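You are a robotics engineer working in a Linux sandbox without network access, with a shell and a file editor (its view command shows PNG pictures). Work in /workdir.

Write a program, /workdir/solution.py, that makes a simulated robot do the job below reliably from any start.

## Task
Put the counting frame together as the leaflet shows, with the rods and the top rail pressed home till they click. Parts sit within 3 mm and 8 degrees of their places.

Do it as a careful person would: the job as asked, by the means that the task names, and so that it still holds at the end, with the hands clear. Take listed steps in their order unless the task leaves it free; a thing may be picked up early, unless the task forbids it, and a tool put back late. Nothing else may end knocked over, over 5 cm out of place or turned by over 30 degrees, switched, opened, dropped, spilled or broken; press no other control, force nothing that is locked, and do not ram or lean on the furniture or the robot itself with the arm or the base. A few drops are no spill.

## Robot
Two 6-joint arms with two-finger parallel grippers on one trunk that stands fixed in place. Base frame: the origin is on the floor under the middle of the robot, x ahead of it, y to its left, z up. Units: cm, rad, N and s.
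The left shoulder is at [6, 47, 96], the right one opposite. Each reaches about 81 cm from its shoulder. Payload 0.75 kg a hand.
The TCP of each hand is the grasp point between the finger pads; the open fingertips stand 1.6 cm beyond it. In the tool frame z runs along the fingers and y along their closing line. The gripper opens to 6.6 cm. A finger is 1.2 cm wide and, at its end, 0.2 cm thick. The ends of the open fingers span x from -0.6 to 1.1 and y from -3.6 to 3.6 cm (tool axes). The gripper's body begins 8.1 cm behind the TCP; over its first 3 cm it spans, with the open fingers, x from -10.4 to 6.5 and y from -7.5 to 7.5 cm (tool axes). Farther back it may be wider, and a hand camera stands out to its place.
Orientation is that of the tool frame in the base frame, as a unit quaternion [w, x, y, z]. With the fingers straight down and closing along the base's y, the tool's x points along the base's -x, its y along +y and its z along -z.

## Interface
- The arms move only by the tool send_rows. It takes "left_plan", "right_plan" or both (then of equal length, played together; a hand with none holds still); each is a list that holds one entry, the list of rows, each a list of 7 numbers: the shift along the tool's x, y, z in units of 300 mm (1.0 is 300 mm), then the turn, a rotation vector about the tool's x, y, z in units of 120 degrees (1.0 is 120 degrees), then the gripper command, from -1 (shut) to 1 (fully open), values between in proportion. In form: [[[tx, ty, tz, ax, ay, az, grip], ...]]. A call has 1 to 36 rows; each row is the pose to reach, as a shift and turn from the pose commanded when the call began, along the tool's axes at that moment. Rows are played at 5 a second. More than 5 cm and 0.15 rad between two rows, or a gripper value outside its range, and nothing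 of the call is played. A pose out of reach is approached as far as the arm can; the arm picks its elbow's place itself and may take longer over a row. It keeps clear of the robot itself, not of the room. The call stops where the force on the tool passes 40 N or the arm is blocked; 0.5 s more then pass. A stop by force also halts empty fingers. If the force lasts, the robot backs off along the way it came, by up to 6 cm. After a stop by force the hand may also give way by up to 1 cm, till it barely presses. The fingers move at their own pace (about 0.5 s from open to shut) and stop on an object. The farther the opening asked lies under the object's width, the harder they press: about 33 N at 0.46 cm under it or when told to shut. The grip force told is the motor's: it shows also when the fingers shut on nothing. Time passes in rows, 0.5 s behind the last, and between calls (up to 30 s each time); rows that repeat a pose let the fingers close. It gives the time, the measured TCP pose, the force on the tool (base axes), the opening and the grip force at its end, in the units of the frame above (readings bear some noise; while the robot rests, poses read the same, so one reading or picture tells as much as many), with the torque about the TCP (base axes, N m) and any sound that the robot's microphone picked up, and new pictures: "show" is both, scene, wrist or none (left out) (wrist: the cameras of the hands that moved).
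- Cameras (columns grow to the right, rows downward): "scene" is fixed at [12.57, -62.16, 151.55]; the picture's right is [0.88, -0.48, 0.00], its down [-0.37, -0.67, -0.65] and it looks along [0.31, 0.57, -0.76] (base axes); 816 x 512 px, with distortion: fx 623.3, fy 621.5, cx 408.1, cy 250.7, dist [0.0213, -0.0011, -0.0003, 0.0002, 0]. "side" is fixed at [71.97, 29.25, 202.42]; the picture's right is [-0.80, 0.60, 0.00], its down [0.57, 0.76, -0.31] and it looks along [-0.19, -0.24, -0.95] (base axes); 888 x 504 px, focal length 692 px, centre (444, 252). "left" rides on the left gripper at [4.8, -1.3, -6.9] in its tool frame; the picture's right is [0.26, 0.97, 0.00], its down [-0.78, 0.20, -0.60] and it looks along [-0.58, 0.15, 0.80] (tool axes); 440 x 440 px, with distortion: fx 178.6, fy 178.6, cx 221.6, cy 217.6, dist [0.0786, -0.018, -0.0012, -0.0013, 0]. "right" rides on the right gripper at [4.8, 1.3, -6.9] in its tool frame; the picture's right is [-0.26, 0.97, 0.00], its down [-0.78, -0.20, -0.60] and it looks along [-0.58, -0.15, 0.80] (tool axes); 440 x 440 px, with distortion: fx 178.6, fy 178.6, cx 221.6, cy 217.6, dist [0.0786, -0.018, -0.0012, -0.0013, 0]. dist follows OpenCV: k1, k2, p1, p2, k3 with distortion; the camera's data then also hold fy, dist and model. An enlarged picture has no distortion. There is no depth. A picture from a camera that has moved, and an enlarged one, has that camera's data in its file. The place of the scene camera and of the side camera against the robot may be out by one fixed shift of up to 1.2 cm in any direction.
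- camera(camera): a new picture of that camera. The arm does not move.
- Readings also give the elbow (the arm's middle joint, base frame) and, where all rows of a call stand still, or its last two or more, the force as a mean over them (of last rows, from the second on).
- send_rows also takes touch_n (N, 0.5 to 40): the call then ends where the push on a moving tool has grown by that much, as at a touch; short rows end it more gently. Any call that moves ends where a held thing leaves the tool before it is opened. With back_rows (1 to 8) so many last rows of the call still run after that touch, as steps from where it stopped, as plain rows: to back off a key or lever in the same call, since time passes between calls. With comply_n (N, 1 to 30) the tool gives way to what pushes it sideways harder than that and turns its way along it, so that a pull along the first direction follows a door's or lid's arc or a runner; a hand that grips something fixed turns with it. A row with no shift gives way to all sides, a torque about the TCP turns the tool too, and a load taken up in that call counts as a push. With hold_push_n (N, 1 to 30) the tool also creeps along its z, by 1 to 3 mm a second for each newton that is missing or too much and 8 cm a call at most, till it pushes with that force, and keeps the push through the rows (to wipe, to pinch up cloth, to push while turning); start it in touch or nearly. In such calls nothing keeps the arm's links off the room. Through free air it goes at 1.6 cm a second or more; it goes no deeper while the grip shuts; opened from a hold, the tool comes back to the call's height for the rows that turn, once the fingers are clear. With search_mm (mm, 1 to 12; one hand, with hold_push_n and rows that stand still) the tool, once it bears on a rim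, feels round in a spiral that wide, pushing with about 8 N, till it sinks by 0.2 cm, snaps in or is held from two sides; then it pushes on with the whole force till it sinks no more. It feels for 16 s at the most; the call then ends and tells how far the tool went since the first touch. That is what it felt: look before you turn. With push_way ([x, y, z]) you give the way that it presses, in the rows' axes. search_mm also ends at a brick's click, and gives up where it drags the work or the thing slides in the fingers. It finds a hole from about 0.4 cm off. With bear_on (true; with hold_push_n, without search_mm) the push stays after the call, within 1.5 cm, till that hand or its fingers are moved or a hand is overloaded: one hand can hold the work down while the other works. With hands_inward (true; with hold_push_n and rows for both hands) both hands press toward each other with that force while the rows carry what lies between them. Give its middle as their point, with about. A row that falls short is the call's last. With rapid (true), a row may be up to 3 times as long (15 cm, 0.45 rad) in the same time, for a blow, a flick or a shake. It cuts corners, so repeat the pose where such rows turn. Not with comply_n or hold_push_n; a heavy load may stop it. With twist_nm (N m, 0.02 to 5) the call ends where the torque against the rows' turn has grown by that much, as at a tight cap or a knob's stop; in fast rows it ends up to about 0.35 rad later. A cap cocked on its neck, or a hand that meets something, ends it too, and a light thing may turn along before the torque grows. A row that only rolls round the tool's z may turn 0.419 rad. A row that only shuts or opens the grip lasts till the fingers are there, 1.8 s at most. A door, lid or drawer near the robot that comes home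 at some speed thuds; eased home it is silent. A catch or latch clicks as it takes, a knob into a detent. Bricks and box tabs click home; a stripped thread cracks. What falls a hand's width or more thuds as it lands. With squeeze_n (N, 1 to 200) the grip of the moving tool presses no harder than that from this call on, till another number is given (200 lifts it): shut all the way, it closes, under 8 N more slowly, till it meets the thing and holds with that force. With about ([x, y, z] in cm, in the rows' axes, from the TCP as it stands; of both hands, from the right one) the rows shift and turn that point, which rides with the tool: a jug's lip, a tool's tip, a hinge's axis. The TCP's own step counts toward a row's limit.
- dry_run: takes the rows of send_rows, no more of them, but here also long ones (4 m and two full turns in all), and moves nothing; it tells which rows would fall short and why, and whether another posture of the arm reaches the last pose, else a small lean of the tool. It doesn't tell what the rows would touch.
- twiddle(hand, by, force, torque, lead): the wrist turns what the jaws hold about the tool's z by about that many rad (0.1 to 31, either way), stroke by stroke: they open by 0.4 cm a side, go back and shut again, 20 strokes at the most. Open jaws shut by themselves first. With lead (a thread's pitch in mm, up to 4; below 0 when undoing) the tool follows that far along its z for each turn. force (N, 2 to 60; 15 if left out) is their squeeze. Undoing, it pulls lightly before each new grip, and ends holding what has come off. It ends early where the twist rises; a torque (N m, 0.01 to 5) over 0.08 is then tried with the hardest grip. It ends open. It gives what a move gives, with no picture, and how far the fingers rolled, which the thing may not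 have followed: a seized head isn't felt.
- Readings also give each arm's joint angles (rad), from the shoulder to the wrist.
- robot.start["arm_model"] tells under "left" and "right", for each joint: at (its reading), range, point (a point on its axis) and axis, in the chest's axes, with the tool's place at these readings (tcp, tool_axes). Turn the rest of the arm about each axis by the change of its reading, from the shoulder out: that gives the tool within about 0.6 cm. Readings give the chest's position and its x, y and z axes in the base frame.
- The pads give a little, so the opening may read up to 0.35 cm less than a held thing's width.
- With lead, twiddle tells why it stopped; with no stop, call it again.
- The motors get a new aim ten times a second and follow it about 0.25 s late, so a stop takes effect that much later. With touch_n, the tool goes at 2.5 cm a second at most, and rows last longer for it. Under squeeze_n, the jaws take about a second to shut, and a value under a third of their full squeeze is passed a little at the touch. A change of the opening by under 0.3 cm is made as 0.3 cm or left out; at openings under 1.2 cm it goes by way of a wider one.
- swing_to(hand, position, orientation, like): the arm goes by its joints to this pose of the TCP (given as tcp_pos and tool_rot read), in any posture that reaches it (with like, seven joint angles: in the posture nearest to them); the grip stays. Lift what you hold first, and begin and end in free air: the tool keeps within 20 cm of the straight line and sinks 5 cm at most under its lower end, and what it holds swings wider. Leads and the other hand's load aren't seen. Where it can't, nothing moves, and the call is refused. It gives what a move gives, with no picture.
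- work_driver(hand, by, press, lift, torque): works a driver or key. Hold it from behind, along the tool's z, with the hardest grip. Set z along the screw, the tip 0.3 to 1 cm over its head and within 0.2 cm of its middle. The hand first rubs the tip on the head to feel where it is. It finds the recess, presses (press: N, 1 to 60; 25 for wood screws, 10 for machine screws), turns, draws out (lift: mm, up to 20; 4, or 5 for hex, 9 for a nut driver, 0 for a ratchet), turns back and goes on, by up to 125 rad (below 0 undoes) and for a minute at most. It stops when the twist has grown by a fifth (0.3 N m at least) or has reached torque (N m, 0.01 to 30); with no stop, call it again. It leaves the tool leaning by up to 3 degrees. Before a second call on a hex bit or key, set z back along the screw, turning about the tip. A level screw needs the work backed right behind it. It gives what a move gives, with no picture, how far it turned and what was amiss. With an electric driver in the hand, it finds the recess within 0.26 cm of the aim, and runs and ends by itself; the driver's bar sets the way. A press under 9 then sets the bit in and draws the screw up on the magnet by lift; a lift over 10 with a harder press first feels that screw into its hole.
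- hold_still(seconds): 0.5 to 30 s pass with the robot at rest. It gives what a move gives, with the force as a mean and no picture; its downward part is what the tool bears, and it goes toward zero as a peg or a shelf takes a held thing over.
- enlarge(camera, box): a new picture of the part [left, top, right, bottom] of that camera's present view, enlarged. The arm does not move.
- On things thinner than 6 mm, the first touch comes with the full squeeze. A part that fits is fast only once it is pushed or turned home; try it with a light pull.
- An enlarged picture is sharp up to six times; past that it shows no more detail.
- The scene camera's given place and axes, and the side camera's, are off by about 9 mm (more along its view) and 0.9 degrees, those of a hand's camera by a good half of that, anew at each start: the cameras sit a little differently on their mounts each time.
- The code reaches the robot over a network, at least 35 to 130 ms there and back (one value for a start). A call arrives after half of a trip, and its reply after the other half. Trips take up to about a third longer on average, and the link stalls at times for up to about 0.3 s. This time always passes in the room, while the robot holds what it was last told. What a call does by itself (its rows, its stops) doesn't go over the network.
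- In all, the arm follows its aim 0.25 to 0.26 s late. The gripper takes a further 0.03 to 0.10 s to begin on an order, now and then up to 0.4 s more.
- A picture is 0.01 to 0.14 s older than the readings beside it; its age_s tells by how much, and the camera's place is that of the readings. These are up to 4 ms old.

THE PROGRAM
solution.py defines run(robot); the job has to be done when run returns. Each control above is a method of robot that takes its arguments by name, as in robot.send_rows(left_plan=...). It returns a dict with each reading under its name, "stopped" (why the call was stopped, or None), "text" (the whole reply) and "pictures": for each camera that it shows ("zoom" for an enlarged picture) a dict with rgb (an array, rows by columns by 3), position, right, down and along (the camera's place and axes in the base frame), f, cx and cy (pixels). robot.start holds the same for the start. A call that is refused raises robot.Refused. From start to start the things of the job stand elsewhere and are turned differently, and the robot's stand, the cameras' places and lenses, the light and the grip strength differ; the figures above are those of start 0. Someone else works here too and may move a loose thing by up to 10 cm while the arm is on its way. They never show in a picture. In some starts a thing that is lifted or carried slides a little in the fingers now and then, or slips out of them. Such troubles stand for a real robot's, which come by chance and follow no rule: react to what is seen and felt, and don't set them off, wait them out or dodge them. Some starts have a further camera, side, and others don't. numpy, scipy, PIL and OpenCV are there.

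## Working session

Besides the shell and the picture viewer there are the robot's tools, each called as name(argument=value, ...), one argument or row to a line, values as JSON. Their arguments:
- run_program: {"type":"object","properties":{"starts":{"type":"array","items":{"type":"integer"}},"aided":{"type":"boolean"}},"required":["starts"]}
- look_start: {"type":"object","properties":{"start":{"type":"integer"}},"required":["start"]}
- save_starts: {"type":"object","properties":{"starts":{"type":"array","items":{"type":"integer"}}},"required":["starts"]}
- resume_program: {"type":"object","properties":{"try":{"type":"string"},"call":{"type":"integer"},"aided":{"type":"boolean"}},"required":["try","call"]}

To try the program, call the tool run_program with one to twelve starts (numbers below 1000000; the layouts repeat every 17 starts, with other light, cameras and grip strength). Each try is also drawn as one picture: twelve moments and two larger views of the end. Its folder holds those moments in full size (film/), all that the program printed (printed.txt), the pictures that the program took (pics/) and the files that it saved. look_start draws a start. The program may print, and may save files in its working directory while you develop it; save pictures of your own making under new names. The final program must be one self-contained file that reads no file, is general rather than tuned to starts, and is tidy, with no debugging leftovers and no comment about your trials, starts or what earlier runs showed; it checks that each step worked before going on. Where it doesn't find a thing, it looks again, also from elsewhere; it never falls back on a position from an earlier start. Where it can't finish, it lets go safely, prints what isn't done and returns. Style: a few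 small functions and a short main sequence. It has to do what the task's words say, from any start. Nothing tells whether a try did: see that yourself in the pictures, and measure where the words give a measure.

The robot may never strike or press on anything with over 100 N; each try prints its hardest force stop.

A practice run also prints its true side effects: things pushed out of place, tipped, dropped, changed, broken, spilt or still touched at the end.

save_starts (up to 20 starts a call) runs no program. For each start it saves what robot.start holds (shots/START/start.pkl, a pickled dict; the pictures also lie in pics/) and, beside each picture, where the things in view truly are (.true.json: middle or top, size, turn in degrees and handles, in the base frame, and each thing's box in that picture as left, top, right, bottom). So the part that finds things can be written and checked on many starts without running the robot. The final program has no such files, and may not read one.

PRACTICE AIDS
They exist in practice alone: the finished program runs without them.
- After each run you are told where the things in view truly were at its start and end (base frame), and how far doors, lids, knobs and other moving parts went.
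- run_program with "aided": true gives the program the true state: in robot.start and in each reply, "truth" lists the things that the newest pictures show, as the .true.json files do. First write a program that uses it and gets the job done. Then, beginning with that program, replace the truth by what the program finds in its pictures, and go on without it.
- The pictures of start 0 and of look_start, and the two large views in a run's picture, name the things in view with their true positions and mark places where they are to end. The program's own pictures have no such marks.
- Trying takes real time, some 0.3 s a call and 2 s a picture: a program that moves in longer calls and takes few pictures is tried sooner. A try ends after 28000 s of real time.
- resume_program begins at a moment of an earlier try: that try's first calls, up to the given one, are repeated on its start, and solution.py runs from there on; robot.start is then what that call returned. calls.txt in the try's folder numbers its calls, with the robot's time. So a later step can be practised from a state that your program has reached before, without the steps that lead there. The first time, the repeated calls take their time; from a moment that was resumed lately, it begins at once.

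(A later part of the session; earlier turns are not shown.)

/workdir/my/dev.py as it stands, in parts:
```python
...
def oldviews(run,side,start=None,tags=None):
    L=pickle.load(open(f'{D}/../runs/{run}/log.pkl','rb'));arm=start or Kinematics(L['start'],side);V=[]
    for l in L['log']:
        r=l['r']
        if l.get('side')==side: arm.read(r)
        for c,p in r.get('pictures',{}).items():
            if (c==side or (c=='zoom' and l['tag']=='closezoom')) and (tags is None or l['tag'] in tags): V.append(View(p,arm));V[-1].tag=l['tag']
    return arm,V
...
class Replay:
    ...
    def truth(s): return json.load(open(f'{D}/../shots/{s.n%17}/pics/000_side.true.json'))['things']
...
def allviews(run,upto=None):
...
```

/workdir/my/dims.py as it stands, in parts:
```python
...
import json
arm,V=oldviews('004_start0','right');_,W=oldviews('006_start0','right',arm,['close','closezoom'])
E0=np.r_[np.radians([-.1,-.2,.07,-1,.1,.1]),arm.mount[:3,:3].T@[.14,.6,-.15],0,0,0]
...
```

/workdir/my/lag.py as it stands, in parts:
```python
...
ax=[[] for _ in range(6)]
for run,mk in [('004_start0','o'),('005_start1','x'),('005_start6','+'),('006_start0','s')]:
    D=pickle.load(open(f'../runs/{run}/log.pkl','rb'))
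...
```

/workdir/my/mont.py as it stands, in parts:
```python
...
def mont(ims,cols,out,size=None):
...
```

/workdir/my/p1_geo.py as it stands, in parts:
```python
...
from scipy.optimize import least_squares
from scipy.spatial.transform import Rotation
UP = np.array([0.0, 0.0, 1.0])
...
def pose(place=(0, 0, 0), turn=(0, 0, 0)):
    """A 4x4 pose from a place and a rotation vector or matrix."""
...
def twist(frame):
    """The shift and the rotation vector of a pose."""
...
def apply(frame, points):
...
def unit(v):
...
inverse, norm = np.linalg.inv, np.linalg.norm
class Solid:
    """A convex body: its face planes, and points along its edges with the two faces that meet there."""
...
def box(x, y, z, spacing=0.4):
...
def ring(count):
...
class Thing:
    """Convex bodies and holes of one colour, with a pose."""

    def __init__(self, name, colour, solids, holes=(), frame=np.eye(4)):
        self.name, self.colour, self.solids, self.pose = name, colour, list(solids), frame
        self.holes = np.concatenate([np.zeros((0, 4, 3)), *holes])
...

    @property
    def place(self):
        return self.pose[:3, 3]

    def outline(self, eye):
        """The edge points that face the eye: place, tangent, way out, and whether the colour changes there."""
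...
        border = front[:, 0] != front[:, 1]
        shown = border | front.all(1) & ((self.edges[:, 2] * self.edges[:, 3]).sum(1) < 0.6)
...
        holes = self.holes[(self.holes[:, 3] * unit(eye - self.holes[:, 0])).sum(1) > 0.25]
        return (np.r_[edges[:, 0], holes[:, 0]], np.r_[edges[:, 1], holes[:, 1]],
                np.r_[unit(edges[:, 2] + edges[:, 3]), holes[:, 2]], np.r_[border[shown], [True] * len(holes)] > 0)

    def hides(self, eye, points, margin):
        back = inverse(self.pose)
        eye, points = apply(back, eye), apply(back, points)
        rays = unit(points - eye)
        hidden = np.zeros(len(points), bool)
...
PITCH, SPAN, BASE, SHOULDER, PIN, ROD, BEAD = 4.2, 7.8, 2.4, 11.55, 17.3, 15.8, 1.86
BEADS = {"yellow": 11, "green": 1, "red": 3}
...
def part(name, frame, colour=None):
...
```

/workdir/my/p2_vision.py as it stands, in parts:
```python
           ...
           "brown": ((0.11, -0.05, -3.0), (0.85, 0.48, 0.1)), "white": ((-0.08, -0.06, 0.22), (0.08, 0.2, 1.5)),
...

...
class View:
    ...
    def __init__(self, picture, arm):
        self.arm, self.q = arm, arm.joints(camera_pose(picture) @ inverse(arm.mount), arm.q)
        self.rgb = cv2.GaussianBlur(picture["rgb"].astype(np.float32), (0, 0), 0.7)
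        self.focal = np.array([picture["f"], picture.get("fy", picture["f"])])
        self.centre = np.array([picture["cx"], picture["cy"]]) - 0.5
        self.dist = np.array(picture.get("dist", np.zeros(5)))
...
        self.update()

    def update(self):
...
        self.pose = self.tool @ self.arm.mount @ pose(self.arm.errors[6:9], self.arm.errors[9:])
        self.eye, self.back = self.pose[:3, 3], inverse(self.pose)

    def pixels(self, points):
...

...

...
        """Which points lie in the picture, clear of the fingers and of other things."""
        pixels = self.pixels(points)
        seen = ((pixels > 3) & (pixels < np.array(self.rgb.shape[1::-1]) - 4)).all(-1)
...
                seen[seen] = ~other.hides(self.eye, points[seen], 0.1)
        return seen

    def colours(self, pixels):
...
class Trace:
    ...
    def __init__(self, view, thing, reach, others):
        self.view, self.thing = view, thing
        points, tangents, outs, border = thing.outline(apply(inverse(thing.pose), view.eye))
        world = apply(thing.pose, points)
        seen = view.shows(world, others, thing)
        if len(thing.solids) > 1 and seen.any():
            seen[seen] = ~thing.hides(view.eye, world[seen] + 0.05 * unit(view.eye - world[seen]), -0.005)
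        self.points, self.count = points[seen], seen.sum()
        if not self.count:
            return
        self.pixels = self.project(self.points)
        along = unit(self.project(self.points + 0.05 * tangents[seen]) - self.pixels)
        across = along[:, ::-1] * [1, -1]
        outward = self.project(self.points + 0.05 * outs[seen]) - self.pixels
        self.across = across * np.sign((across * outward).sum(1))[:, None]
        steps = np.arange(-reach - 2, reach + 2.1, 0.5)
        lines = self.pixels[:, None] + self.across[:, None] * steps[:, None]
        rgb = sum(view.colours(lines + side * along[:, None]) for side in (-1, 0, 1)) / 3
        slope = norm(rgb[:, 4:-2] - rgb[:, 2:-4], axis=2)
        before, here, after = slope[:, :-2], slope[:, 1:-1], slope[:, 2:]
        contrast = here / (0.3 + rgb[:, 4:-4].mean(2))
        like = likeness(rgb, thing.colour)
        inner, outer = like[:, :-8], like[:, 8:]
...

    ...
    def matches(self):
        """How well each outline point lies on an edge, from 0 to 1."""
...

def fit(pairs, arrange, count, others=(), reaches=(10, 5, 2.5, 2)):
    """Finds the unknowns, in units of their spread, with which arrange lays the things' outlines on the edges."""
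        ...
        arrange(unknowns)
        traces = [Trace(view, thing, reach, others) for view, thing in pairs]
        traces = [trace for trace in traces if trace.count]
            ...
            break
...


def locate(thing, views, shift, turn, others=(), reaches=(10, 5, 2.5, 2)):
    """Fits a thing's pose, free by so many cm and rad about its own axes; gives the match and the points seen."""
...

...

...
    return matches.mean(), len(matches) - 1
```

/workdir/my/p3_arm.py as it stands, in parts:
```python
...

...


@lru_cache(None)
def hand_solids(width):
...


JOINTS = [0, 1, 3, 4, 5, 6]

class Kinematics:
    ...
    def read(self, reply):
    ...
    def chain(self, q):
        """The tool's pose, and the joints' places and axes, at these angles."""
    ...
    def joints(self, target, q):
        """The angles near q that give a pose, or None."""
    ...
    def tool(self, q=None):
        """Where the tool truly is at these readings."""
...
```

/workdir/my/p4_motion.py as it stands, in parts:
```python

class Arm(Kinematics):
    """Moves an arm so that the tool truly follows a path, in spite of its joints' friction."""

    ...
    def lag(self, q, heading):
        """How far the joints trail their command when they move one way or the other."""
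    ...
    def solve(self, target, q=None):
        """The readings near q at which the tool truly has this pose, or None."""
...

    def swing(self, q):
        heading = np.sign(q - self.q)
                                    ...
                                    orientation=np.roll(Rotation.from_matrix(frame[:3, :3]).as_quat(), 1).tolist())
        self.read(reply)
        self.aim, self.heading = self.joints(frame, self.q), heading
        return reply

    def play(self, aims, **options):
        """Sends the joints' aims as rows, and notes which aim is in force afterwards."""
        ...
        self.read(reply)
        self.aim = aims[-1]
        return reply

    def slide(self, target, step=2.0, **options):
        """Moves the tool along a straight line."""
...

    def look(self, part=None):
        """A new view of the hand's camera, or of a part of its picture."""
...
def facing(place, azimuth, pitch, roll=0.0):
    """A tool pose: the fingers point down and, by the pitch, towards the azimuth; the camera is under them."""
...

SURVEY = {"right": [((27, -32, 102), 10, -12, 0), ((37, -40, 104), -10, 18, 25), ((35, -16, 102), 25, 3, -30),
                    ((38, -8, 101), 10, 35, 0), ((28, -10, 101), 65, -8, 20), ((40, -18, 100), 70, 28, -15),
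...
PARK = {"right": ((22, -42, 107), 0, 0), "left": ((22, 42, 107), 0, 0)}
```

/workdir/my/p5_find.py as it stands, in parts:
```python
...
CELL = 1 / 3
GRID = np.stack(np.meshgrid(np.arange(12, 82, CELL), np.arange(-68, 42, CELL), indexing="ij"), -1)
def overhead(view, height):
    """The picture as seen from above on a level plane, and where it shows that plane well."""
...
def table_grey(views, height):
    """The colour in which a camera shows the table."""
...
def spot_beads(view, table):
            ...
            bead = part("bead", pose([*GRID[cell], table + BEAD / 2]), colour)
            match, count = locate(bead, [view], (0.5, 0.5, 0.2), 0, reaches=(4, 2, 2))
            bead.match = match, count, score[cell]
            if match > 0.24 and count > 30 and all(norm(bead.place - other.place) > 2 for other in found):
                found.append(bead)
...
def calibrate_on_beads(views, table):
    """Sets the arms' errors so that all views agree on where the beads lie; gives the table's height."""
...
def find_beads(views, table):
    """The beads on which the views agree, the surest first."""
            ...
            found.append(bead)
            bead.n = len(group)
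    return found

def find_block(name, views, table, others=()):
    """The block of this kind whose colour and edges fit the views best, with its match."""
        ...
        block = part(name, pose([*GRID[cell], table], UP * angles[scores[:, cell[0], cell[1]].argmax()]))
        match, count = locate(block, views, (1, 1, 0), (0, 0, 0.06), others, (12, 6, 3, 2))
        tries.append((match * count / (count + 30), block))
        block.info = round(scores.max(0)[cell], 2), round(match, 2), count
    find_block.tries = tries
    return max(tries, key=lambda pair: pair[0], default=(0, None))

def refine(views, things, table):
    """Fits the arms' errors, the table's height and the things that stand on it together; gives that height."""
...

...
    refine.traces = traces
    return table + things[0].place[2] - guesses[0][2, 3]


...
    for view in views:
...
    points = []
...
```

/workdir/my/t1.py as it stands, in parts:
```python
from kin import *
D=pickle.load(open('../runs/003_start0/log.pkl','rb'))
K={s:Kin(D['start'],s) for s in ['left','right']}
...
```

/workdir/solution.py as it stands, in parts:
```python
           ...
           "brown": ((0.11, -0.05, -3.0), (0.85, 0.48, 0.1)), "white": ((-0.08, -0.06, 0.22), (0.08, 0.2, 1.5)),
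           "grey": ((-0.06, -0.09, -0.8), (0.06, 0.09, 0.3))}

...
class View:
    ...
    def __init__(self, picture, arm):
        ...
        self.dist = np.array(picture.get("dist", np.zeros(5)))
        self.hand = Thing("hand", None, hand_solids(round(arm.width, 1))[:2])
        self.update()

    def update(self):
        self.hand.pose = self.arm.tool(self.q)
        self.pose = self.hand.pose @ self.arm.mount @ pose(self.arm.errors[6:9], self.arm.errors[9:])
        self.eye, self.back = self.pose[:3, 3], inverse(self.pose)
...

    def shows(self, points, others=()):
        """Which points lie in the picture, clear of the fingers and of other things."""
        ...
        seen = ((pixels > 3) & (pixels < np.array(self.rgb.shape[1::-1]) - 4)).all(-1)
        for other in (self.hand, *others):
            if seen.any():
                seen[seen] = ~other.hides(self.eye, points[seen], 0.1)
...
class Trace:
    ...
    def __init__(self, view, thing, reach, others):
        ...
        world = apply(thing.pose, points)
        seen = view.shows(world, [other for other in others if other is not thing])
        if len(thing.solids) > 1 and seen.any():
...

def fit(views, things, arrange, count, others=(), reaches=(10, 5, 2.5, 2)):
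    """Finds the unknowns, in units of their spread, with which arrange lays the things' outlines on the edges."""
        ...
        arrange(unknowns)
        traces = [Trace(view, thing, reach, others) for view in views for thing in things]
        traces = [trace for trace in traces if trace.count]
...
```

```bash
cd /workdir/my; python - <<'E'
s=open('p1_geo.py').read()
s=s.replace('''        self.holes = np.concatenate([np.zeros((0, 4, 3)), *holes])
''','''        self.holes = np.concatenate([np.zeros((0, 4, 3)), *holes])
        self.edges = np.concatenate([solid.edges for solid in self.solids])
''').replace('''        edges = np.concatenate([solid.edges for solid in self.solids])
        front = np.einsum("nij,nj->ni", edges[:, 2:], eye - edges[:, 0]) > 0''','''        front = np.einsum("nij,nj->ni", self.edges[:, 2:], eye - self.edges[:, 0]) > 0''').replace('''((edges[:, 2] * edges[:, 3]).sum(1) < 0.6)
        edges = edges[shown]''','''((self.edges[:, 2] * self.edges[:, 3]).sum(1) < 0.6)
        edges = self.edges[shown]''')
open('p1_geo.py','w').write(s)
s=open('p2_vision.py').read()
s=s.replace('''"grey": ((-0.06, -0.09, -0.8), (0.06, 0.09, 0.3))}''','''"black": ((-0.15, -0.15, -4.0), (0.15, 0.15, -0.6))}''')
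s=s.replace('''        self.hand = Thing("hand", None, hand_solids(round(arm.width, 1))[:2])
''','''        solids = hand_solids(round(arm.width, 1))
        self.tips, self.fingers = Thing("tips", "black", solids[:2]), Thing("fingers", "black", solids[2:4])
''').replace('''        self.hand.pose = self.arm.tool(self.q)
        self.pose = self.hand.pose @''','''        self.tool = self.tips.pose = self.fingers.pose = self.arm.tool(self.q)
        self.pose = self.tool @''').replace('''    def shows(self, points, others=()):''','''    def shows(self, points, others=(), own=None):''').replace('''        for other in (self.hand, *others):
            if seen.any():''','''        for other in (self.tips, self.fingers, *others):
            if other is not own and seen.any():''').replace("view.shows(world, [other for other in others if other is not thing])","view.shows(world, others, thing)")
s=s.replace("def fit(views, things, arrange,","def fit(pairs, arrange,").replace("for view in views for thing in things]","for view, thing in pairs]").replace("    matches = np.concatenate([[0], *(trace.matches() for trace in fit(views, [thing], arrange, 6, others, reaches))])","    traces = fit([(view, thing) for view in views], arrange, 6, others, reaches)\n    matches = np.concatenate([[0], *(trace.matches() for trace in traces)])")
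s=s.replace('''    def shows(self''','''    def rays(self, pixels):
        flat = cv2.undistortPoints(((pixels - self.centre) / self.focal)[:, None], np.eye(3), self.dist)[:, 0]
        return unit(np.c_[flat, np.ones(len(flat))]) @ self.pose[:3, :3].T

    def shows(self''')
open('p2_vision.py','w').write(s)
s=open('p3_arm.py').read()
a=s.index("@lru_cache");b=s.index("JOINTS =")
s=s[:a]+'''# Sections through a finger from its tip back: z, then (x, x, y) of its inner and of its outer face.
FINGER = [(1.6, (-0.18, 0.83, 0.03), (-0.18, 0.83, 0.2)), (-1.9, (-1.46, 2.0, 0.39), (-0.9, 1.38, 2.11)),
          (-5.5, (-2.8, 2.9, 0.75), (-2.0, 2.0, 2.9))]


@lru_cache(None)
def hand_solids(width):
    """The gripper in the tool's axes, opened to a width: the fingers' tips, their roots, then the rest."""
    fingers = [Solid([[x, side * (width / 2 + face[2]), z] for z, *faces in FINGER[k:k + 2] for face in faces for x in face[:2]])
               for k in (0, 1) for side in (-1, 1)]
    blocks = [((-2.4, 2.4), (-width / 2 - 2.7, width / 2 + 2.7), (-7.3, -5.5)), ((-1.8, 1.8), (-7.6, 7.6), (-9.8, -7.3)),
              ((-3.9, 3.1), (-3, 3), (-23, -7.3)), ((-11.4, -3), (-2.4, 2.4), (-13.6, -9.4)), ((3, 6.4), (-2.2, 2.2), (-9, -7.2))]
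    return fingers + [box(*block, spacing=0.8) for block in blocks]


'''+s[b:]
open('p3_arm.py','w').write(s)
s=open('p5_find.py').read()
s=s.replace("    traces = fit(views, things, arrange, 25 + 3 * len(things), things, (4, 2.5, 2))\n","    pairs = [(view, thing) for view in views for thing in (view.tips, *things)]\n    traces = fit(pairs, arrange, 25 + 3 * len(things), things, (6, 3, 2))\n")
s=s.replace("match > 0.3 and count > 30","match > 0.24 and count > 30")
s+='''

def scenery_points(views):
    """Points on whatever stands about, from features that three or more views share."""
    sift, features = cv2.SIFT_create(contrastThreshold=0.015), []
    for view in views:
        grey = cv2.cvtColor(view.rgb, cv2.COLOR_RGB2GRAY).astype(np.uint8)
        keys, codes = sift.detectAndCompute(cv2.resize(grey, None, fx=2, fy=2, interpolation=cv2.INTER_CUBIC), None)
        features.append((view.eye, view.rays(np.array([key.pt for key in keys]) / 2 - 0.375), unit(codes)))
    points = []
    for (eye, rays, codes), (other_eye, other_rays, other_codes) in combinations(features, 2):
        across = np.cross(rays, unit(other_eye - eye))
        likeness = np.where(abs(unit(across) @ other_rays.T) < 0.005, codes @ other_codes.T, 0)
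        best = likeness.argmax(1)
        normal = np.cross(rays, other_rays[best])
        depth = (np.cross(other_eye - eye, other_rays[best]) * normal).sum(1) / ((normal * normal).sum(1) + 1e-9)
        good = (likeness.max(1) > 0.88) & (norm(normal, axis=1) > 0.12) & (depth > 8) & (depth < 70)
        points.append((eye + rays * depth[:, None])[good])
    owners = np.concatenate([np.full(len(p), k) for k, p in enumerate(points)])
    points = np.concatenate(points)
    return points[[len(set(owners[near])) > 2 for near in cKDTree(points).query_ball_point(points, 0.5)]]
'''
open('p5_find.py','w').write(s)
s=open('p1_geo.py').read().replace("import ConvexHull","import ConvexHull, cKDTree");open('p1_geo.py','w').write(s)
E
cat > t_find3.py <<'E'
from dev import *
ims=[]
for run in sys.argv[1:]:
    R,arms,V=allviews(run,31);T=R.truth()
    for a in arms.values(): a.white=table_grey([v for v in V if v.arm is a],73)
    tz=calibrate_on_beads(V,73)
    B=find_beads(V,tz)
    K=[find_block(n,V,tz)[1] for n in('stand','holder','beam','rail')]
    B=[b for b in B if locate(b,V,(.3,.3,0),0,K,(3,2))[0]>.27]
    tz=refine(V,K+B,tz);print(run,len(B),' table',round(tz,2))
    for a in arms.values(): print(' ',np.degrees(a.errors[:6]).round(1),a.errors[6:9].round(2),np.degrees(a.errors[9:]).round(1))
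    t0=time.time();P=scenery_points(V);print(len(P),time.time()-t0)
    pickle.dump(dict(err={s:a.errors for s,a in arms.items()},white={s:a.white for s,a in arms.items()},tz=tz,things=[(t.name,t.colour,t.pose) for t in K+B],P=P),open(f'/tmp/sc_{R.n}.pkl','wb'))
    im=np.full((420,1000,3),255,'u1')
    for p in P[(P[:,2]>tz+.8)]:
        c=tuple(int(x) for x in cv2.applyColorMap(np.uint8([[np.clip((p[2]-tz)*7,0,255)]]),cv2.COLORMAP_JET)[0,0])
        cv2.circle(im,(int((42-p[1])*6),int((85-p[0])*6)),1,c,-1);cv2.circle(im,(int(680+(p[0]-30)*6),int(400-(p[2]-tz)*6)),1,c,-1)
    for t in K+B:
        for p in apply(t.pose,t.edges[:,0]): im[int((85-p[0])*6),int((42-p[1])*6)]=0
    ims.append(im)
mont(ims,2,'m.png',750)
E
python t_find3.py 007_start0 007_start5 007_start16 007_start10
```

```text
007_start0 15  table 73.2
  [-1.6 -0.5  0.5  4.5  1.8 -2.7] [ 0.31 -0.13 -0.3 ] [-0.5  0.4  0. ]
  [ 1.  -0.7  0.6 -1.   0.1  0.1] [ 0.57 -0.23 -0.48] [-0.  -0.   0.3]
1163 3.4920670986175537
007_start5 15  table 73.0
  [-0.2  0.4 -0.4 -1.4  2.3 -2.5] [ 0.08 -0.56  0.43] [-0.1  0.4 -0.2]
  [ 0.1  0.1 -0.3  1.3 -0.5 -4.4] [ 0.05 -0.03 -1.46] [-0.3 -0.8  0.1]
1647 3.4371516704559326
007_start16 15  table 73.05
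  [ 0.4  0.7 -0.7 -3.8  1.7 -2. ] [ 0.22 -0.04  0.2 ] [ 0.3  0.7 -0.1]
  [ 1.4  0.4 -0.6 -2.1 -1.3  1.3] [ 0.38  0.05 -0.08] [-0.  -0.5  0.5]
2840 5.198078632354736
007_start10 15  table 73.04
  [-1.8 -0.1 -0.1  3.5  2.  -1.5] [-0.12 -0.12 -0.85] [0.4 0.1 0.2]
  [ 1.3  0.2 -0.2 -1.9 -0.7 -1.4] [-0.44 -0.26 -0.28] [-0.2  0.9  0.4]
2934 3.902054786682129
```

View /workdir/my/m.png

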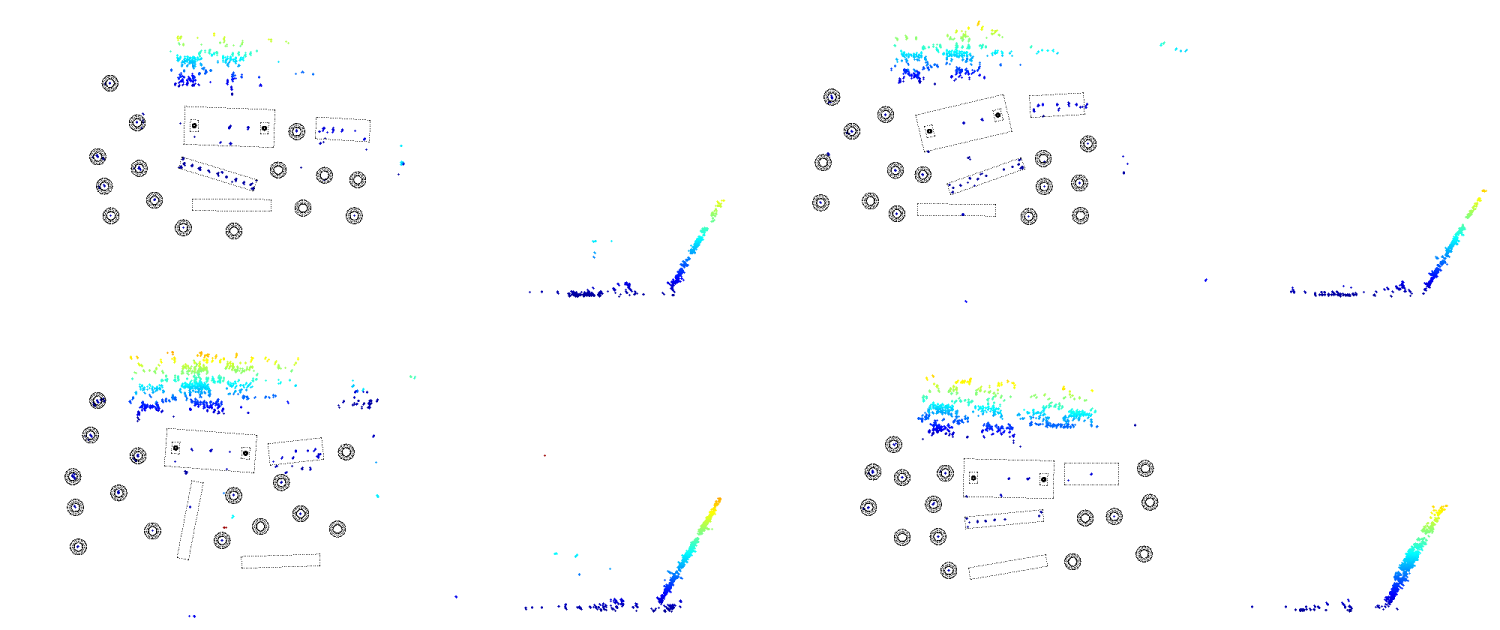

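```bash
cd /workdir/my; python - <<'E'
s=open('p5_find.py').read();s=s[:s.index("\n\ndef scenery_points")];open('p5_find.py','w').write(s)
s=open('p1_geo.py').read().replace("import ConvexHull, cKDTree","import ConvexHull");open('p1_geo.py','w').write(s)
s=open('p2_vision.py').read();a=s.index("    def rays(");b=s.index("    def shows(");open('p2_vision.py','w').write(s[:a]+s[b:])
E
cat >> dev.py <<'E'
def cached(n):
    R,arms,V=allviews(f'007_start{n}',31);C=pickle.load(open(f'/tmp/sc_{n}.pkl','rb'))
    for s,a in arms.items(): a.errors,a.white=C['err'][s],C['white'][s]
    for v in V: v.update()
    return R,arms,V,C['tz'],[part(a,c,b) for a,b,c in C['things']]
E
cat > t_free.py <<'E'
from dev import *
ims=[]
for n in(0,5,16,10):
    R,arms,V,tz,T=cached(n);votes=0;tot=0;L=[]
    for v in V:
        rgb,seen=overhead(v,tz+.15);log=np.log(cv2.GaussianBlur(rgb,(0,0),.8)+.03)
        rough=cv2.dilate(log[...,1],np.ones((3,3)))-cv2.erode(log[...,1],np.ones((3,3)))
        a,b=log[...,0]-log[...,1],log[...,1]-log[...,2]
        ok=seen&(abs(a)<.03)&(abs(b)<.05)&(log[...,1]>-.9)&(rough<.15);votes=votes+ok;tot=tot+seen
        L.append(np.where(seen[...,None],rgb,np.nan))
    f=lambda im:cv2.resize(im[::-1,::-1].clip(0,255).astype('u1'),None,fx=1.5,fy=1.5)
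    ims+=[f(np.nan_to_num(np.nanmedian(L,0))[...,::-1]*150),f(np.dstack([votes*60]*3)),f(np.dstack([votes/(tot+.1)*255]*3))]
mont(ims,3,'m.png')
E
python t_free.py 2>/dev/null
```

```text
(no output)
```

View /workdir/my/m.png

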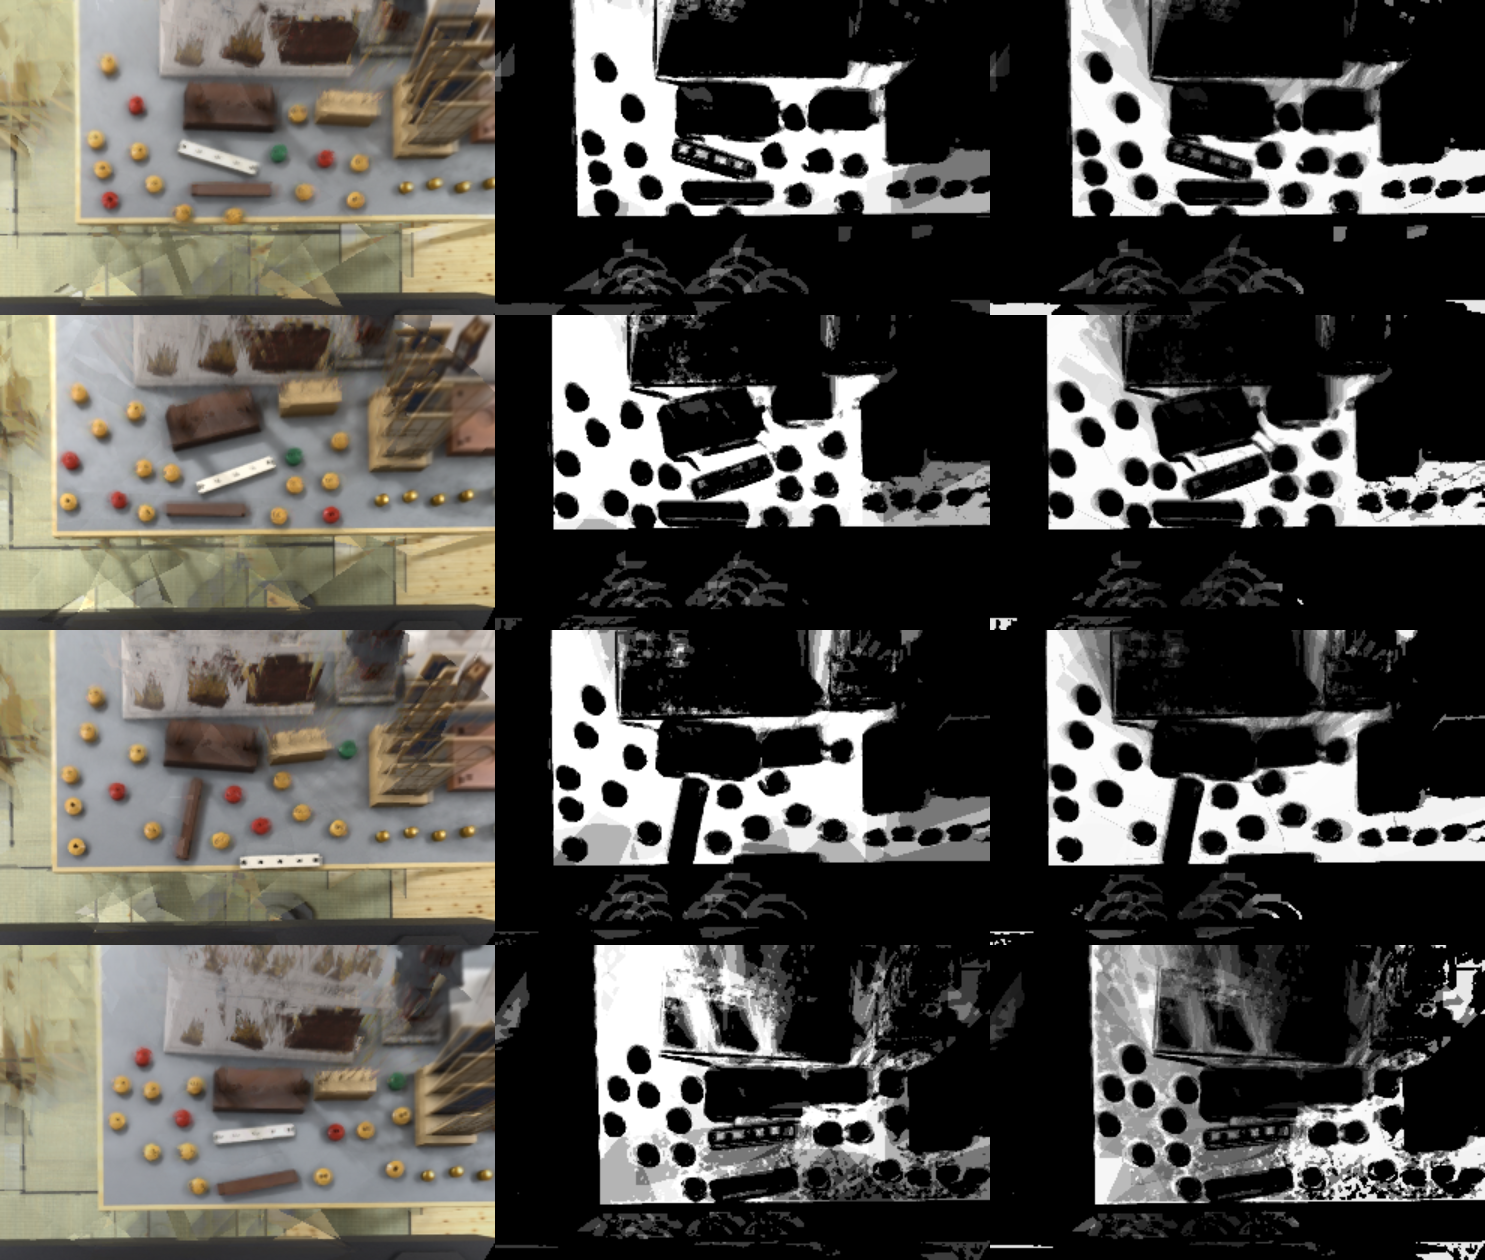

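```bash
cd /workdir/my
python - <<'E'
from kin import *
import json
seen=set()
for run in ['005_start1','005_start6','003_start0','004_start0']:
    D=pickle.load(open(f'../runs/{run}/log.pkl','rb'))
    for l in D['log']:
        r=l['r'];t=[x for x in r['text'].split('\n') if not x.startswith(('left','right','chest','time'))]
        k=(str(r['stopped'])[:20],str(t)[:25])
        if k not in seen: seen.add(k);print(run,l['tag'],repr(r['stopped']),t,[x for x in r if not x.startswith(('left','right'))])
for s in range(17):
    st=[t for t in json.load(open(f'../shots/{s}/pics/000_side.true.json'))['things'] if 'stand' in t['name']][0]
    c=np.array(st['centre'][:2]);a=np.radians(st['yaw']);e=-np.array([np.cos(a),np.sin(a)]);e*=np.sign(e[1])
    print(s,c,st['yaw'],[round(float(np.linalg.norm(c+k*4.2*e-[6,-47])),1) for k in(1,0,-1)],[round(float(np.linalg.norm(c+k*4.2*e-[6,47])),1) for k in(1,0,-1)])
E
```

```text
005_start1 swing None [] ['stopped', 'text', 'time_s', 'chest position', 'chest axes', 'truth', 'pictures']
005_start1 touch3 "stopped in row 11 (right hand): the force on the tool changed by as much as was asked; the commanded pose now lies on the row's line, as far along as the tool got" ["stopped in row 11 (right hand): the force on the tool changed by as much as was asked; the commanded pose now lies on the row's line, as far along as the tool got"] ['stopped', 'text', 'time_s', 'chest position', 'chest axes', 'stopped in row 11 (right hand)', 'truth', 'pictures']
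005_start1 push 'stopped in row 3 (right hand): the force on the tool passed its limit at 40 N (the readings are from after the stop); the commanded pose is now the measured one' ['stops so far: 1, the hardest at 40 N', 'stopped in row 3 (right hand): the force on the tool passed its limit at 40 N (the readings are from after the stop); the commanded pose is now the measured one'] ['stopped', 'text', 'time_s', 'chest position', 'chest axes', 'stops so far', 'stopped in row 3 (right hand)', 'truth', 'pictures']
005_start1 push None ['stops so far: 1, the hardest at 40 N'] ['stopped', 'text', 'time_s', 'chest position', 'chest axes', 'stops so far', 'truth', 'pictures']
005_start1 still{'hold_push_n': 25, 'bear_on': True, 'show': 'wrist'} 'stopped in row 4 (right hand): the force on the tool passed its limit at 40 N (the readings are from after the stop); the commanded pose is now the measured one' ['stops so far: 2, the hardest at 40 N', 'stopped in row 4 (right hand): the force on the tool passed its limit at 40 N (the readings are from after the stop); the commanded pose is now the measured one'] ['stopped', 'text', 'time_s', 'chest position', 'chest axes', 'stops so far', 'stopped in row 4 (right hand)', 'truth', 'pictures']
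005_start1 up None ['stops so far: 2, the hardest at 40 N'] ['stopped', 'text', 'time_s', 'chest position', 'chest axes', 'stops so far', 'truth', 'pictures']
005_start6 touch3 "stopped in row 10 (right hand): the force on the tool changed by as much as was asked; the commanded pose now lies on the row's line, as far along as the tool got" ["stopped in row 10 (right hand): the force on the tool changed by as much as was asked; the commanded pose now lies on the row's line, as far along as the tool got"] ['stopped', 'text', 'time_s', 'chest position', 'chest axes', 'stopped in row 10 (right hand)', 'truth', 'pictures']
005_start6 push 'stopped in row 1 (right hand): the force on the tool passed its limit at 40 N (the readings are from after the stop); the commanded pose is now the measured one' ['stops so far: 1, the hardest at 40 N', 'stopped in row 1 (right hand): the force on the tool passed its limit at 40 N (the readings are from after the stop); the commanded pose is now the measured one'] ['stopped', 'text', 'time_s', 'chest position', 'chest axes', 'stops so far', 'stopped in row 1 (right hand)', 'truth', 'pictures']
004_start0 zoom None ['1.70 times; it has an f, cx and cy of its own'] ['stopped', 'text', '1.70 times; it has an f, cx and cy of its own', 'truth', 'pictures']
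004_start0 zoom None ['2.10 times; it has an f, cx and cy of its own'] ['stopped', 'text', '2.10 times; it has an f, cx and cy of its own', 'truth', 'pictures']
0 [57.3 -9.2] -93.0 [66.5, 63.7, 61.1] [73.2, 76.1, 79.1]
1 [49.4 -5.9] -86.0 [62.5, 59.8, 57.2] [65.0, 68.4, 71.9]
2 [51.6 -4.9] -100.0 [65.5, 62.1, 58.8] [66.5, 69.1, 71.8]
3 [57.  -9.3] -85.0 [65.7, 63.4, 61.3] [72.7, 76.0, 79.4]
4 [ 48.7 -16.2] -88.0 [55.1, 52.6, 50.4] [72.7, 76.3, 79.9]
5 [57.6 -6.2] -77.0 [67.7, 65.8, 64.1] [70.6, 74.1, 77.7]
6 [54.4 -0.1] -83.0 [70.0, 67.4, 64.9] [64.3, 67.5, 70.9]
7 [53.5 -4.9] -92.0 [66.4, 63.5, 60.7] [67.4, 70.4, 73.4]
8 [45.1 -3. ] -91.0 [62.1, 58.9, 55.7] [60.3, 63.5, 66.8]
9 [46.8 -9.1] -93.0 [58.8, 55.7, 52.8] [66.2, 69.4, 72.7]
10 [ 48.5 -15.8] -92.0 [55.4, 52.7, 50.2] [72.5, 75.8, 79.3]
11 [48.  -2.1] -86.0 [64.4, 61.5, 58.7] [61.3, 64.6, 68.0]
12 [54.6 -0.8] -94.0 [70.2, 67.1, 64.0] [65.5, 68.2, 71.0]
13 [ 53.4 -15.1] -92.0 [59.7, 57.1, 54.8] [74.9, 78.1, 81.4]
14 [43.1 -8.9] -90.0 [56.3, 53.2, 50.3] [63.6, 67.1, 70.6]
15 [54.7 -0.3] -89.0 [70.4, 67.5, 64.7] [65.0, 67.9, 70.9]
16 [54.5 -5.4] -95.0 [67.0, 63.9, 61.0] [68.6, 71.4, 74.3]
```

```bash
cd /workdir/my; python - <<'E'
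s=open('p1_geo.py').read()
s=s.replace('''    """Convex bodies and holes of one colour, with a pose."""''','''    """Convex bodies and holes of one colour, with a pose and perhaps a base on which it rides."""''')
s=s.replace('''        self.holes = np.concatenate([np.zeros''','''        self.base, self.built = None, False
        self.holes = np.concatenate([np.zeros''')
s=s.replace('''    def outline(self, eye):''','''    @property
    def points(self):
        return apply(self.pose, self.edges[:, 0])

    def distance(self, points):
        """How near the nearest of the points comes; 3 stands for anything farther."""
        points = apply(inverse(self.pose), points)
        near = [(solid, points[norm(points - solid.middle, axis=1) < solid.radius + 3]) for solid in self.solids]
        return min(solid.distance(close).min(initial=3.0) for solid, close in near)

    def outline(self, eye):''')
open('p1_geo.py','w').write(s)

s=open('p2_vision.py').read()
s=s[:s.index("def locate(")]+'''def locate(group, views, shift, turn, others=(), reaches=(10, 5, 2.5, 2), pivot=None):
    """Fits things as one body, free by so many cm and rad about a pivot's axes; gives how well the first matches."""
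    guesses, pivot = [thing.pose for thing in group], group[0].pose if pivot is None else pivot
    spread = np.concatenate([np.broadcast_to(shift, 3), np.broadcast_to(turn, 3)])

    def arrange(unknowns):
        motion = pivot @ pose(*np.split(unknowns * spread, 2)) @ inverse(pivot)
        for thing, guess in zip(group, guesses):
            thing.pose = motion @ guess

    traces = fit(list(product(views, group)), arrange, 6, others, reaches)
    locate.traces = traces
    return np.concatenate([np.zeros(8), *(trace.matches() for trace in traces if trace.thing is group[0])]).mean()
'''
open('p2_vision.py','w').write(s)

s=open('p4_motion.py').read()
s=s.replace('''        self.aim = aims[-1]
        return reply
''','''        self.aim, self.clicked = aims[-1], self.clicked or "click" in reply["text"]
        if "row's line" in str(reply["stopped"]):
            row = int(reply["stopped"].split()[3])
            one, other = [start, *(self.chain(aim)[0] for aim in aims)][row - 1:row + 1]
            change = twist(inverse(one) @ other)
            share = apply(inverse(one), self.chain(self.q)[0][:3, 3]) @ change[:3] / (change[:3] @ change[:3] + 1e-9)
            self.aim = self.joints(one @ pose(*np.split(change * np.clip(share, -3, 1), 2)), self.q)
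        elif reply["stopped"]:
            self.aim = self.q
        return reply

    def grip(self, opening):
        self.opening = opening
        self.play([self.aim] * 2)
''')
s=s.replace('''    def look(self''','''    def settle(self, target, point):
        """Corrects until a point that rides with the tool is where the target pose puts it."""
        for _ in range(5):
            miss = apply(self.tool(), point) - apply(target, point)
            if norm(miss[:, :2], axis=1).max() < 0.05 and abs(miss[:, 2]).max() < 0.2:
                break
            self.slide(target)

    def look(self''')
s=s.replace('''        self.read(reply)
        self.aim, self.heading = self.joints(frame, self.q), heading
        return reply''','''        self.read(reply)
        self.aim, self.heading = self.q if reply["stopped"] else self.joints(frame, self.q), heading
        return reply''')
s=s.replace('''    def swing(self, q):''','''    def posture(self, target):
        """The readings for a pose with the elbow up and the forearm least rolled, or None."""
        if self.stretch(target) > REACH or (q := self.solve(target, self.zero)) is None:
            return None
        if np.cos(q[3]) < 0:
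            q = self.solve(target, q * [1, 1, 1, 1, -1, 1] + [0, 0, 0, np.pi, 0, np.pi])
        return None if q is None else (q + np.pi) % (2 * np.pi) - np.pi

    def stretch(self, target):
        """How far the wrist is from the shoulder."""
        return norm(apply(target, [0, 0, -20]) - self.pivots[1])

    def allows(self, q):
        return q is not None and (abs(q - self.limits.mean(1)) < np.ptp(self.limits, axis=1) / 2 - 0.08).all()

    def swing(self, q):''')
s=s.replace('\nclass Arm(Kinematics):','\nREACH = 58.9\n\n\nclass Arm(Kinematics):')
s=s.replace('''SURVEY = {''','''def withdrawn(tool, up, back):
    """A tool pose, raised and drawn back against the way that the fingers point."""
    return pose(UP * up - back * unit(tool[:3, 2] * [1, 1, 0])) @ tool


SURVEY = {''')
open('p4_motion.py','w').write(s)

s=open('p5_find.py').read()
s=s.replace('''            match, count = locate(bead, [view], (0.5, 0.5, 0.2), 0, reaches=(4, 2, 2))
            bead.match = match, count, score[cell]
            if match > 0.24 and count > 30 and''','''            match = locate([bead], [view], (0.5, 0.5, 0.2), 0, reaches=(4, 2, 2))
            if match > 0.22 and''').replace("            bead.n = len(group)\n","")
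s=s.replace('''        match, count = locate(block, views, (1, 1, 0), (0, 0, 0.06), others, (12, 6, 3, 2))
        tries.append((match * count / (count + 30), block))
        block.info = round(scores.max(0)[cell], 2), round(match, 2), count
    find_block.tries = tries
''','''        if all(thing.distance(block.points) > -0.5 for thing in others):
            tries.append((locate([block], views, (1, 1, 0), (0, 0, 0.06), others, (12, 6, 3, 2)), block))
''').replace("    refine.traces = traces\n","").replace("    traces = fit(pairs, arrange, 25","    fit(pairs, arrange, 25")
s+='''

def grey_round(beads, views):
    """The colour in which a camera shows the table round the beads."""
    points = np.concatenate([bead.place + ring(12) * 3.2 - UP * 0.8 for bead in beads])
    samples = np.concatenate([view.colours(view.pixels(points)[None])[0, view.shows(points)] for view in views])
    return np.median(samples[np.ptp(samples, axis=1) < 0.2 * samples.max(1)], 0) * views[0].arm.white


def bare_table(views, table):
    """The cells in which some view shows plain table."""
    bare = np.zeros(GRID.shape[:2], bool)
    for view in views:
        rgb, seen = overhead(view, table + 0.15)
        red, green, blue = cv2.split(np.log(cv2.GaussianBlur(rgb, (0, 0), 0.8) + 0.03))
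        rough = cv2.morphologyEx(green, cv2.MORPH_GRADIENT, np.ones((3, 3)))
        bare |= seen & (abs(red - green) < 0.033) & (abs(green - blue) < 0.05) & (green > -0.9) & (rough < 0.15)
    return bare


def depth_in(cells):
    return cv2.distanceTransform(cells.astype(np.uint8), cv2.DIST_L2, 5) * CELL


def footprints(things):
    cells = np.zeros(GRID.shape[:2], np.uint8)
    for thing in things:
        corners = np.round((thing.points[:, :2] - GRID[0, 0]) / CELL).astype(np.int32)
        cv2.fillConvexPoly(cells, cv2.convexHull(corners[:, ::-1].copy()), 1)
    return cells > 0


class Scenery:
    """Whatever else hides the table, taken to be tall unless it is small."""

    def __init__(self, views, table, things):
        free = (depth_in(bare_table(views, table)) > 0.4) | (depth_in(~footprints(things)) < 1.5)
        _, labels, stats, _ = cv2.connectedComponentsWithStats((depth_in(~free) < 1.1).astype(np.uint8))
        free = labels == 1 + stats[1:, cv2.CC_STAT_AREA].argmax()
        top = cv2.fillConvexPoly(np.zeros(free.shape, np.uint8), cv2.convexHull(np.argwhere(free)[:, ::-1].astype(np.int32)), 1)
        self.room = depth_in(free) - 1
        blocked = (depth_in(np.maximum.accumulate(top)) > 2.5) & ~free
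        _, labels, stats, _ = cv2.connectedComponentsWithStats(blocked.astype(np.uint8))
        tall = blocked & (stats[labels, cv2.CC_STAT_AREA] * CELL ** 2 > 30)
        self.layers = [(depth_in(~blocked), np.full(free.shape, table + 2.5)), (depth_in(~tall), table + 14.5 + 1.2 * depth_in(tall))]

    def distance(self, points):
        cells = tuple(np.clip(np.round((points[:, :2] - GRID[0, 0]) / CELL).astype(int), 0, np.array(self.room.shape) - 1).T)
        return min(np.maximum(beside[cells] - 0.6, points[:, 2] - top[cells]).min() for beside, top in self.layers)
'''
open('p5_find.py','w').write(s)
E
cat > p6_bench.py <<'E'


# ---------------------------------------------------------------- the bench

class Stuck(Exception):
    """The job can't go on."""


FOREARM = [box((-2.6, 2.6), (-3, 3), (-20, 0), 1.5)]
STOPS = [(0, 0), (6, 0), (1, 8), (13, 0), (8, 8), (20, 3), (16, 14)]


class Bench:
    """What stands on the table, and moves that keep clear of it."""

    def __init__(self, robot):
        self.arms = [Arm(robot, side) for side in ("right", "left")]
        self.table, self.things, self.scenery, self.active = 73.0, [], None, None

    def named(self, name):
        return next(thing for thing in self.things if thing.name == name)

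    def loose(self, name, colour=None):
        return [thing for thing in self.things if thing.name == name and not thing.built and colour in (None, thing.colour)]

    def group(self, base):
        return [base] + [thing for thing in self.things if thing.base is base]

    def clearance(self, arm, q, width, load=None, ignore=None):
        """How far the hand, the forearm and a load (a thing and its pose in the tool's axes) keep from all else."""
        tool, pivots, axes = arm.chain(q + arm.errors[:6])
        ahead = unit(pivots[4] - pivots[3])
        movers = [Thing("hand", None, hand_solids(round(width, 1)), frame=tool),
                  Thing("forearm", None, FOREARM, frame=pose(pivots[4], np.c_[np.cross(axes[4], ahead), axes[4], ahead]))]
        if load:
            movers.append(Thing("load", None, load[0].solids, frame=tool @ load[1]))
        points = np.concatenate([mover.points for mover in movers])
        least = min(points[:, 2].min() - self.table + 0.9, self.scenery.distance(points) if self.scenery else 3.0, 3.0)
        for thing in self.things:
            if thing is not ignore and thing is not arm.held and (gap := thing.distance(points)) < 3:
                least = min(least, gap, *(mover.distance(thing.points) for mover in movers))
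        return least

    def swing_room(self, arm, start, end):
        """The least clearance along a swing, with credit near its ends, where the hand is meant to be close."""
        load = arm.held and (arm.held, arm.in_hand)
        first, last = (q + arm.lag(q, end - start) * share for q, share in ((start, 0), (end, 1)))
        count = int(abs(end - start) @ [50, 50, 35, 8, 20, 8] / 3) + 2
        least = 3.0
        for share in np.linspace(0, 1, count)[1:]:
            aim = first + (last - first) * share
            q = np.clip(start, aim - arm.lag(aim, np.ones(6)), aim - arm.lag(aim, -np.ones(6)))
            least = min(least, self.clearance(arm, q, arm.width, load) + max(0, 1 - min(share, 1 - share) * count / 3))
            if least < 0:
                break
        return least

    def travel(self, arm, goal):
        """Swings an arm to these angles by the shortest clear way; the other arm waits aside."""
        if self.active is not arm:
            self.park()
        self.active = arm
        stops = [[arm.solve(tool, q) for tool in (withdrawn(arm.tool(q), *stop) for stop in STOPS) if arm.stretch(tool) < REACH + 0.5]
                 for q in (arm.q, goal)]
        stops = [[q for q in options if arm.allows(q)] for options in stops]
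        room = lru_cache(None)(lambda one, other: self.swing_room(arm, np.array(one), np.array(other)))
        best = 0.3, None
        for i, j in sorted(product(range(len(stops[0])), range(len(stops[1]))), key=lambda pair: sum(pair) + 2 * all(pair)):
            route = [arm.q, *[stops[0][i]] * (i > 0), *[stops[1][j]] * (j > 0), goal]
            least = min(room(tuple(one), tuple(other)) for one, other in zip(route, route[1:]))
            if least > best[0]:
                best = least, route
            if least > 1.6:
                break
        if best[1] is None:
            raise Stuck("the %s arm has no clear way" % arm.side)
        for q in best[1][1:]:
            if arm.swing(q)["stopped"]:
                raise Stuck("the %s arm met something" % arm.side)

    def park(self):
        if self.active:
            self.travel(self.active, self.active.posture(facing(*PARK[self.active.side])))
        self.active = None

    def look_round(self, arm):
        views = []
        for spot in SURVEY[arm.side]:
            self.travel(arm, arm.posture(facing(*spot)))
            views.append(arm.look())
        return views

    def survey(self):
        """Calibrates both arms, and finds the parts and the scenery."""
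        self.active = self.arms[0]
        views = {arm: self.look_round(arm) for arm in self.arms[::-1]}
        every = sum(views.values(), [])
        for arm in self.arms:
            arm.white = table_grey(views[arm], self.table)
        self.table = calibrate_on_beads(every, self.table)
        beads = find_beads(every, self.table)
        for arm in self.arms:
            arm.white = grey_round(beads, views[arm])
        for name in ("stand", "holder", "beam", "rail"):
            match, block = find_block(name, every, self.table, self.things)
            if match < 0.2:
                raise Stuck("the %s can't be found" % name)
            self.things.append(block)
        beads = sorted(((locate([bead], every, (0.3, 0.3, 0), 0, self.things, (3, 2)), bead) for bead in beads), key=lambda pair: -pair[0])
        for colour, count in BEADS.items():
            self.things += [bead for match, bead in beads if bead.colour == colour and match > 0.25][:count]
        self.table = refine(every, self.things, self.table)
        holder = self.named("holder")
        for k in (-1, 0, 1):
            mouth = holder.pose @ pose([k * 4.25, 0, 2])
            rod = part("rod", mouth @ pose(UP * (14.63 - ROD)))
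            if locate([rod], every, (0.1, 0.1, 0.1), (0.04, 0.04, 0), self.things, (6, 3, 2), mouth) > 0.15:
                rod.base = holder
                self.things.append(rod)
        self.scenery = Scenery(every, self.table, self.things)
E
cat > t_bench.py <<'E'
from dev import *
ims=[]
for n in(0,5,16,10):
    t0=time.time();B=Bench(Replay(f'007_start{n}'))
    Bench.park0=getattr(Bench,'park0',Bench.park)
    B.survey();print(n,len(B.things),B.table,time.time()-t0,[(t.pose[:3,2]).round(3) for t in B.loose('rod')])
    S=B.scenery;im=np.dstack([S.room.clip(0,5)*40,(S.layers[0][0]==0)*120+footprints(B.things)*255,(S.layers[1][0]==0)*255]).clip(0,255).astype('u1')
    ims.append(cv2.resize(im[::-1,::-1],None,fx=1.5,fy=1.5))
    for a in B.arms: a.robot=None
    pickle.dump(B,open(f'/tmp/bench{n}.pkl','wb'))
mont(ims,2,'m.png')
E
python t_bench.py
```

```text
0 22 73.19816773257226 15.061507940292358 [array([-0.038, -0.028,  0.999]), array([ 0.023, -0.037,  0.999]), array([0.042, 0.033, 0.999])]
5 22 73.00180446529559 16.24998450279236 [array([-0.033, -0.034,  0.999]), array([ 0.043, -0.033,  0.999]), array([0.042, 0.039, 0.998])]
16 22 73.04695308700424 15.628073692321777 [array([-0.028, -0.04 ,  0.999]), array([ 0.045, -0.032,  0.998]), array([0.036, 0.037, 0.999])]
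10 22 73.03174854709003 14.911856651306152 [array([-0.03 , -0.036,  0.999]), array([ 0.04 , -0.035,  0.999]), array([0.03 , 0.035, 0.999])]
```

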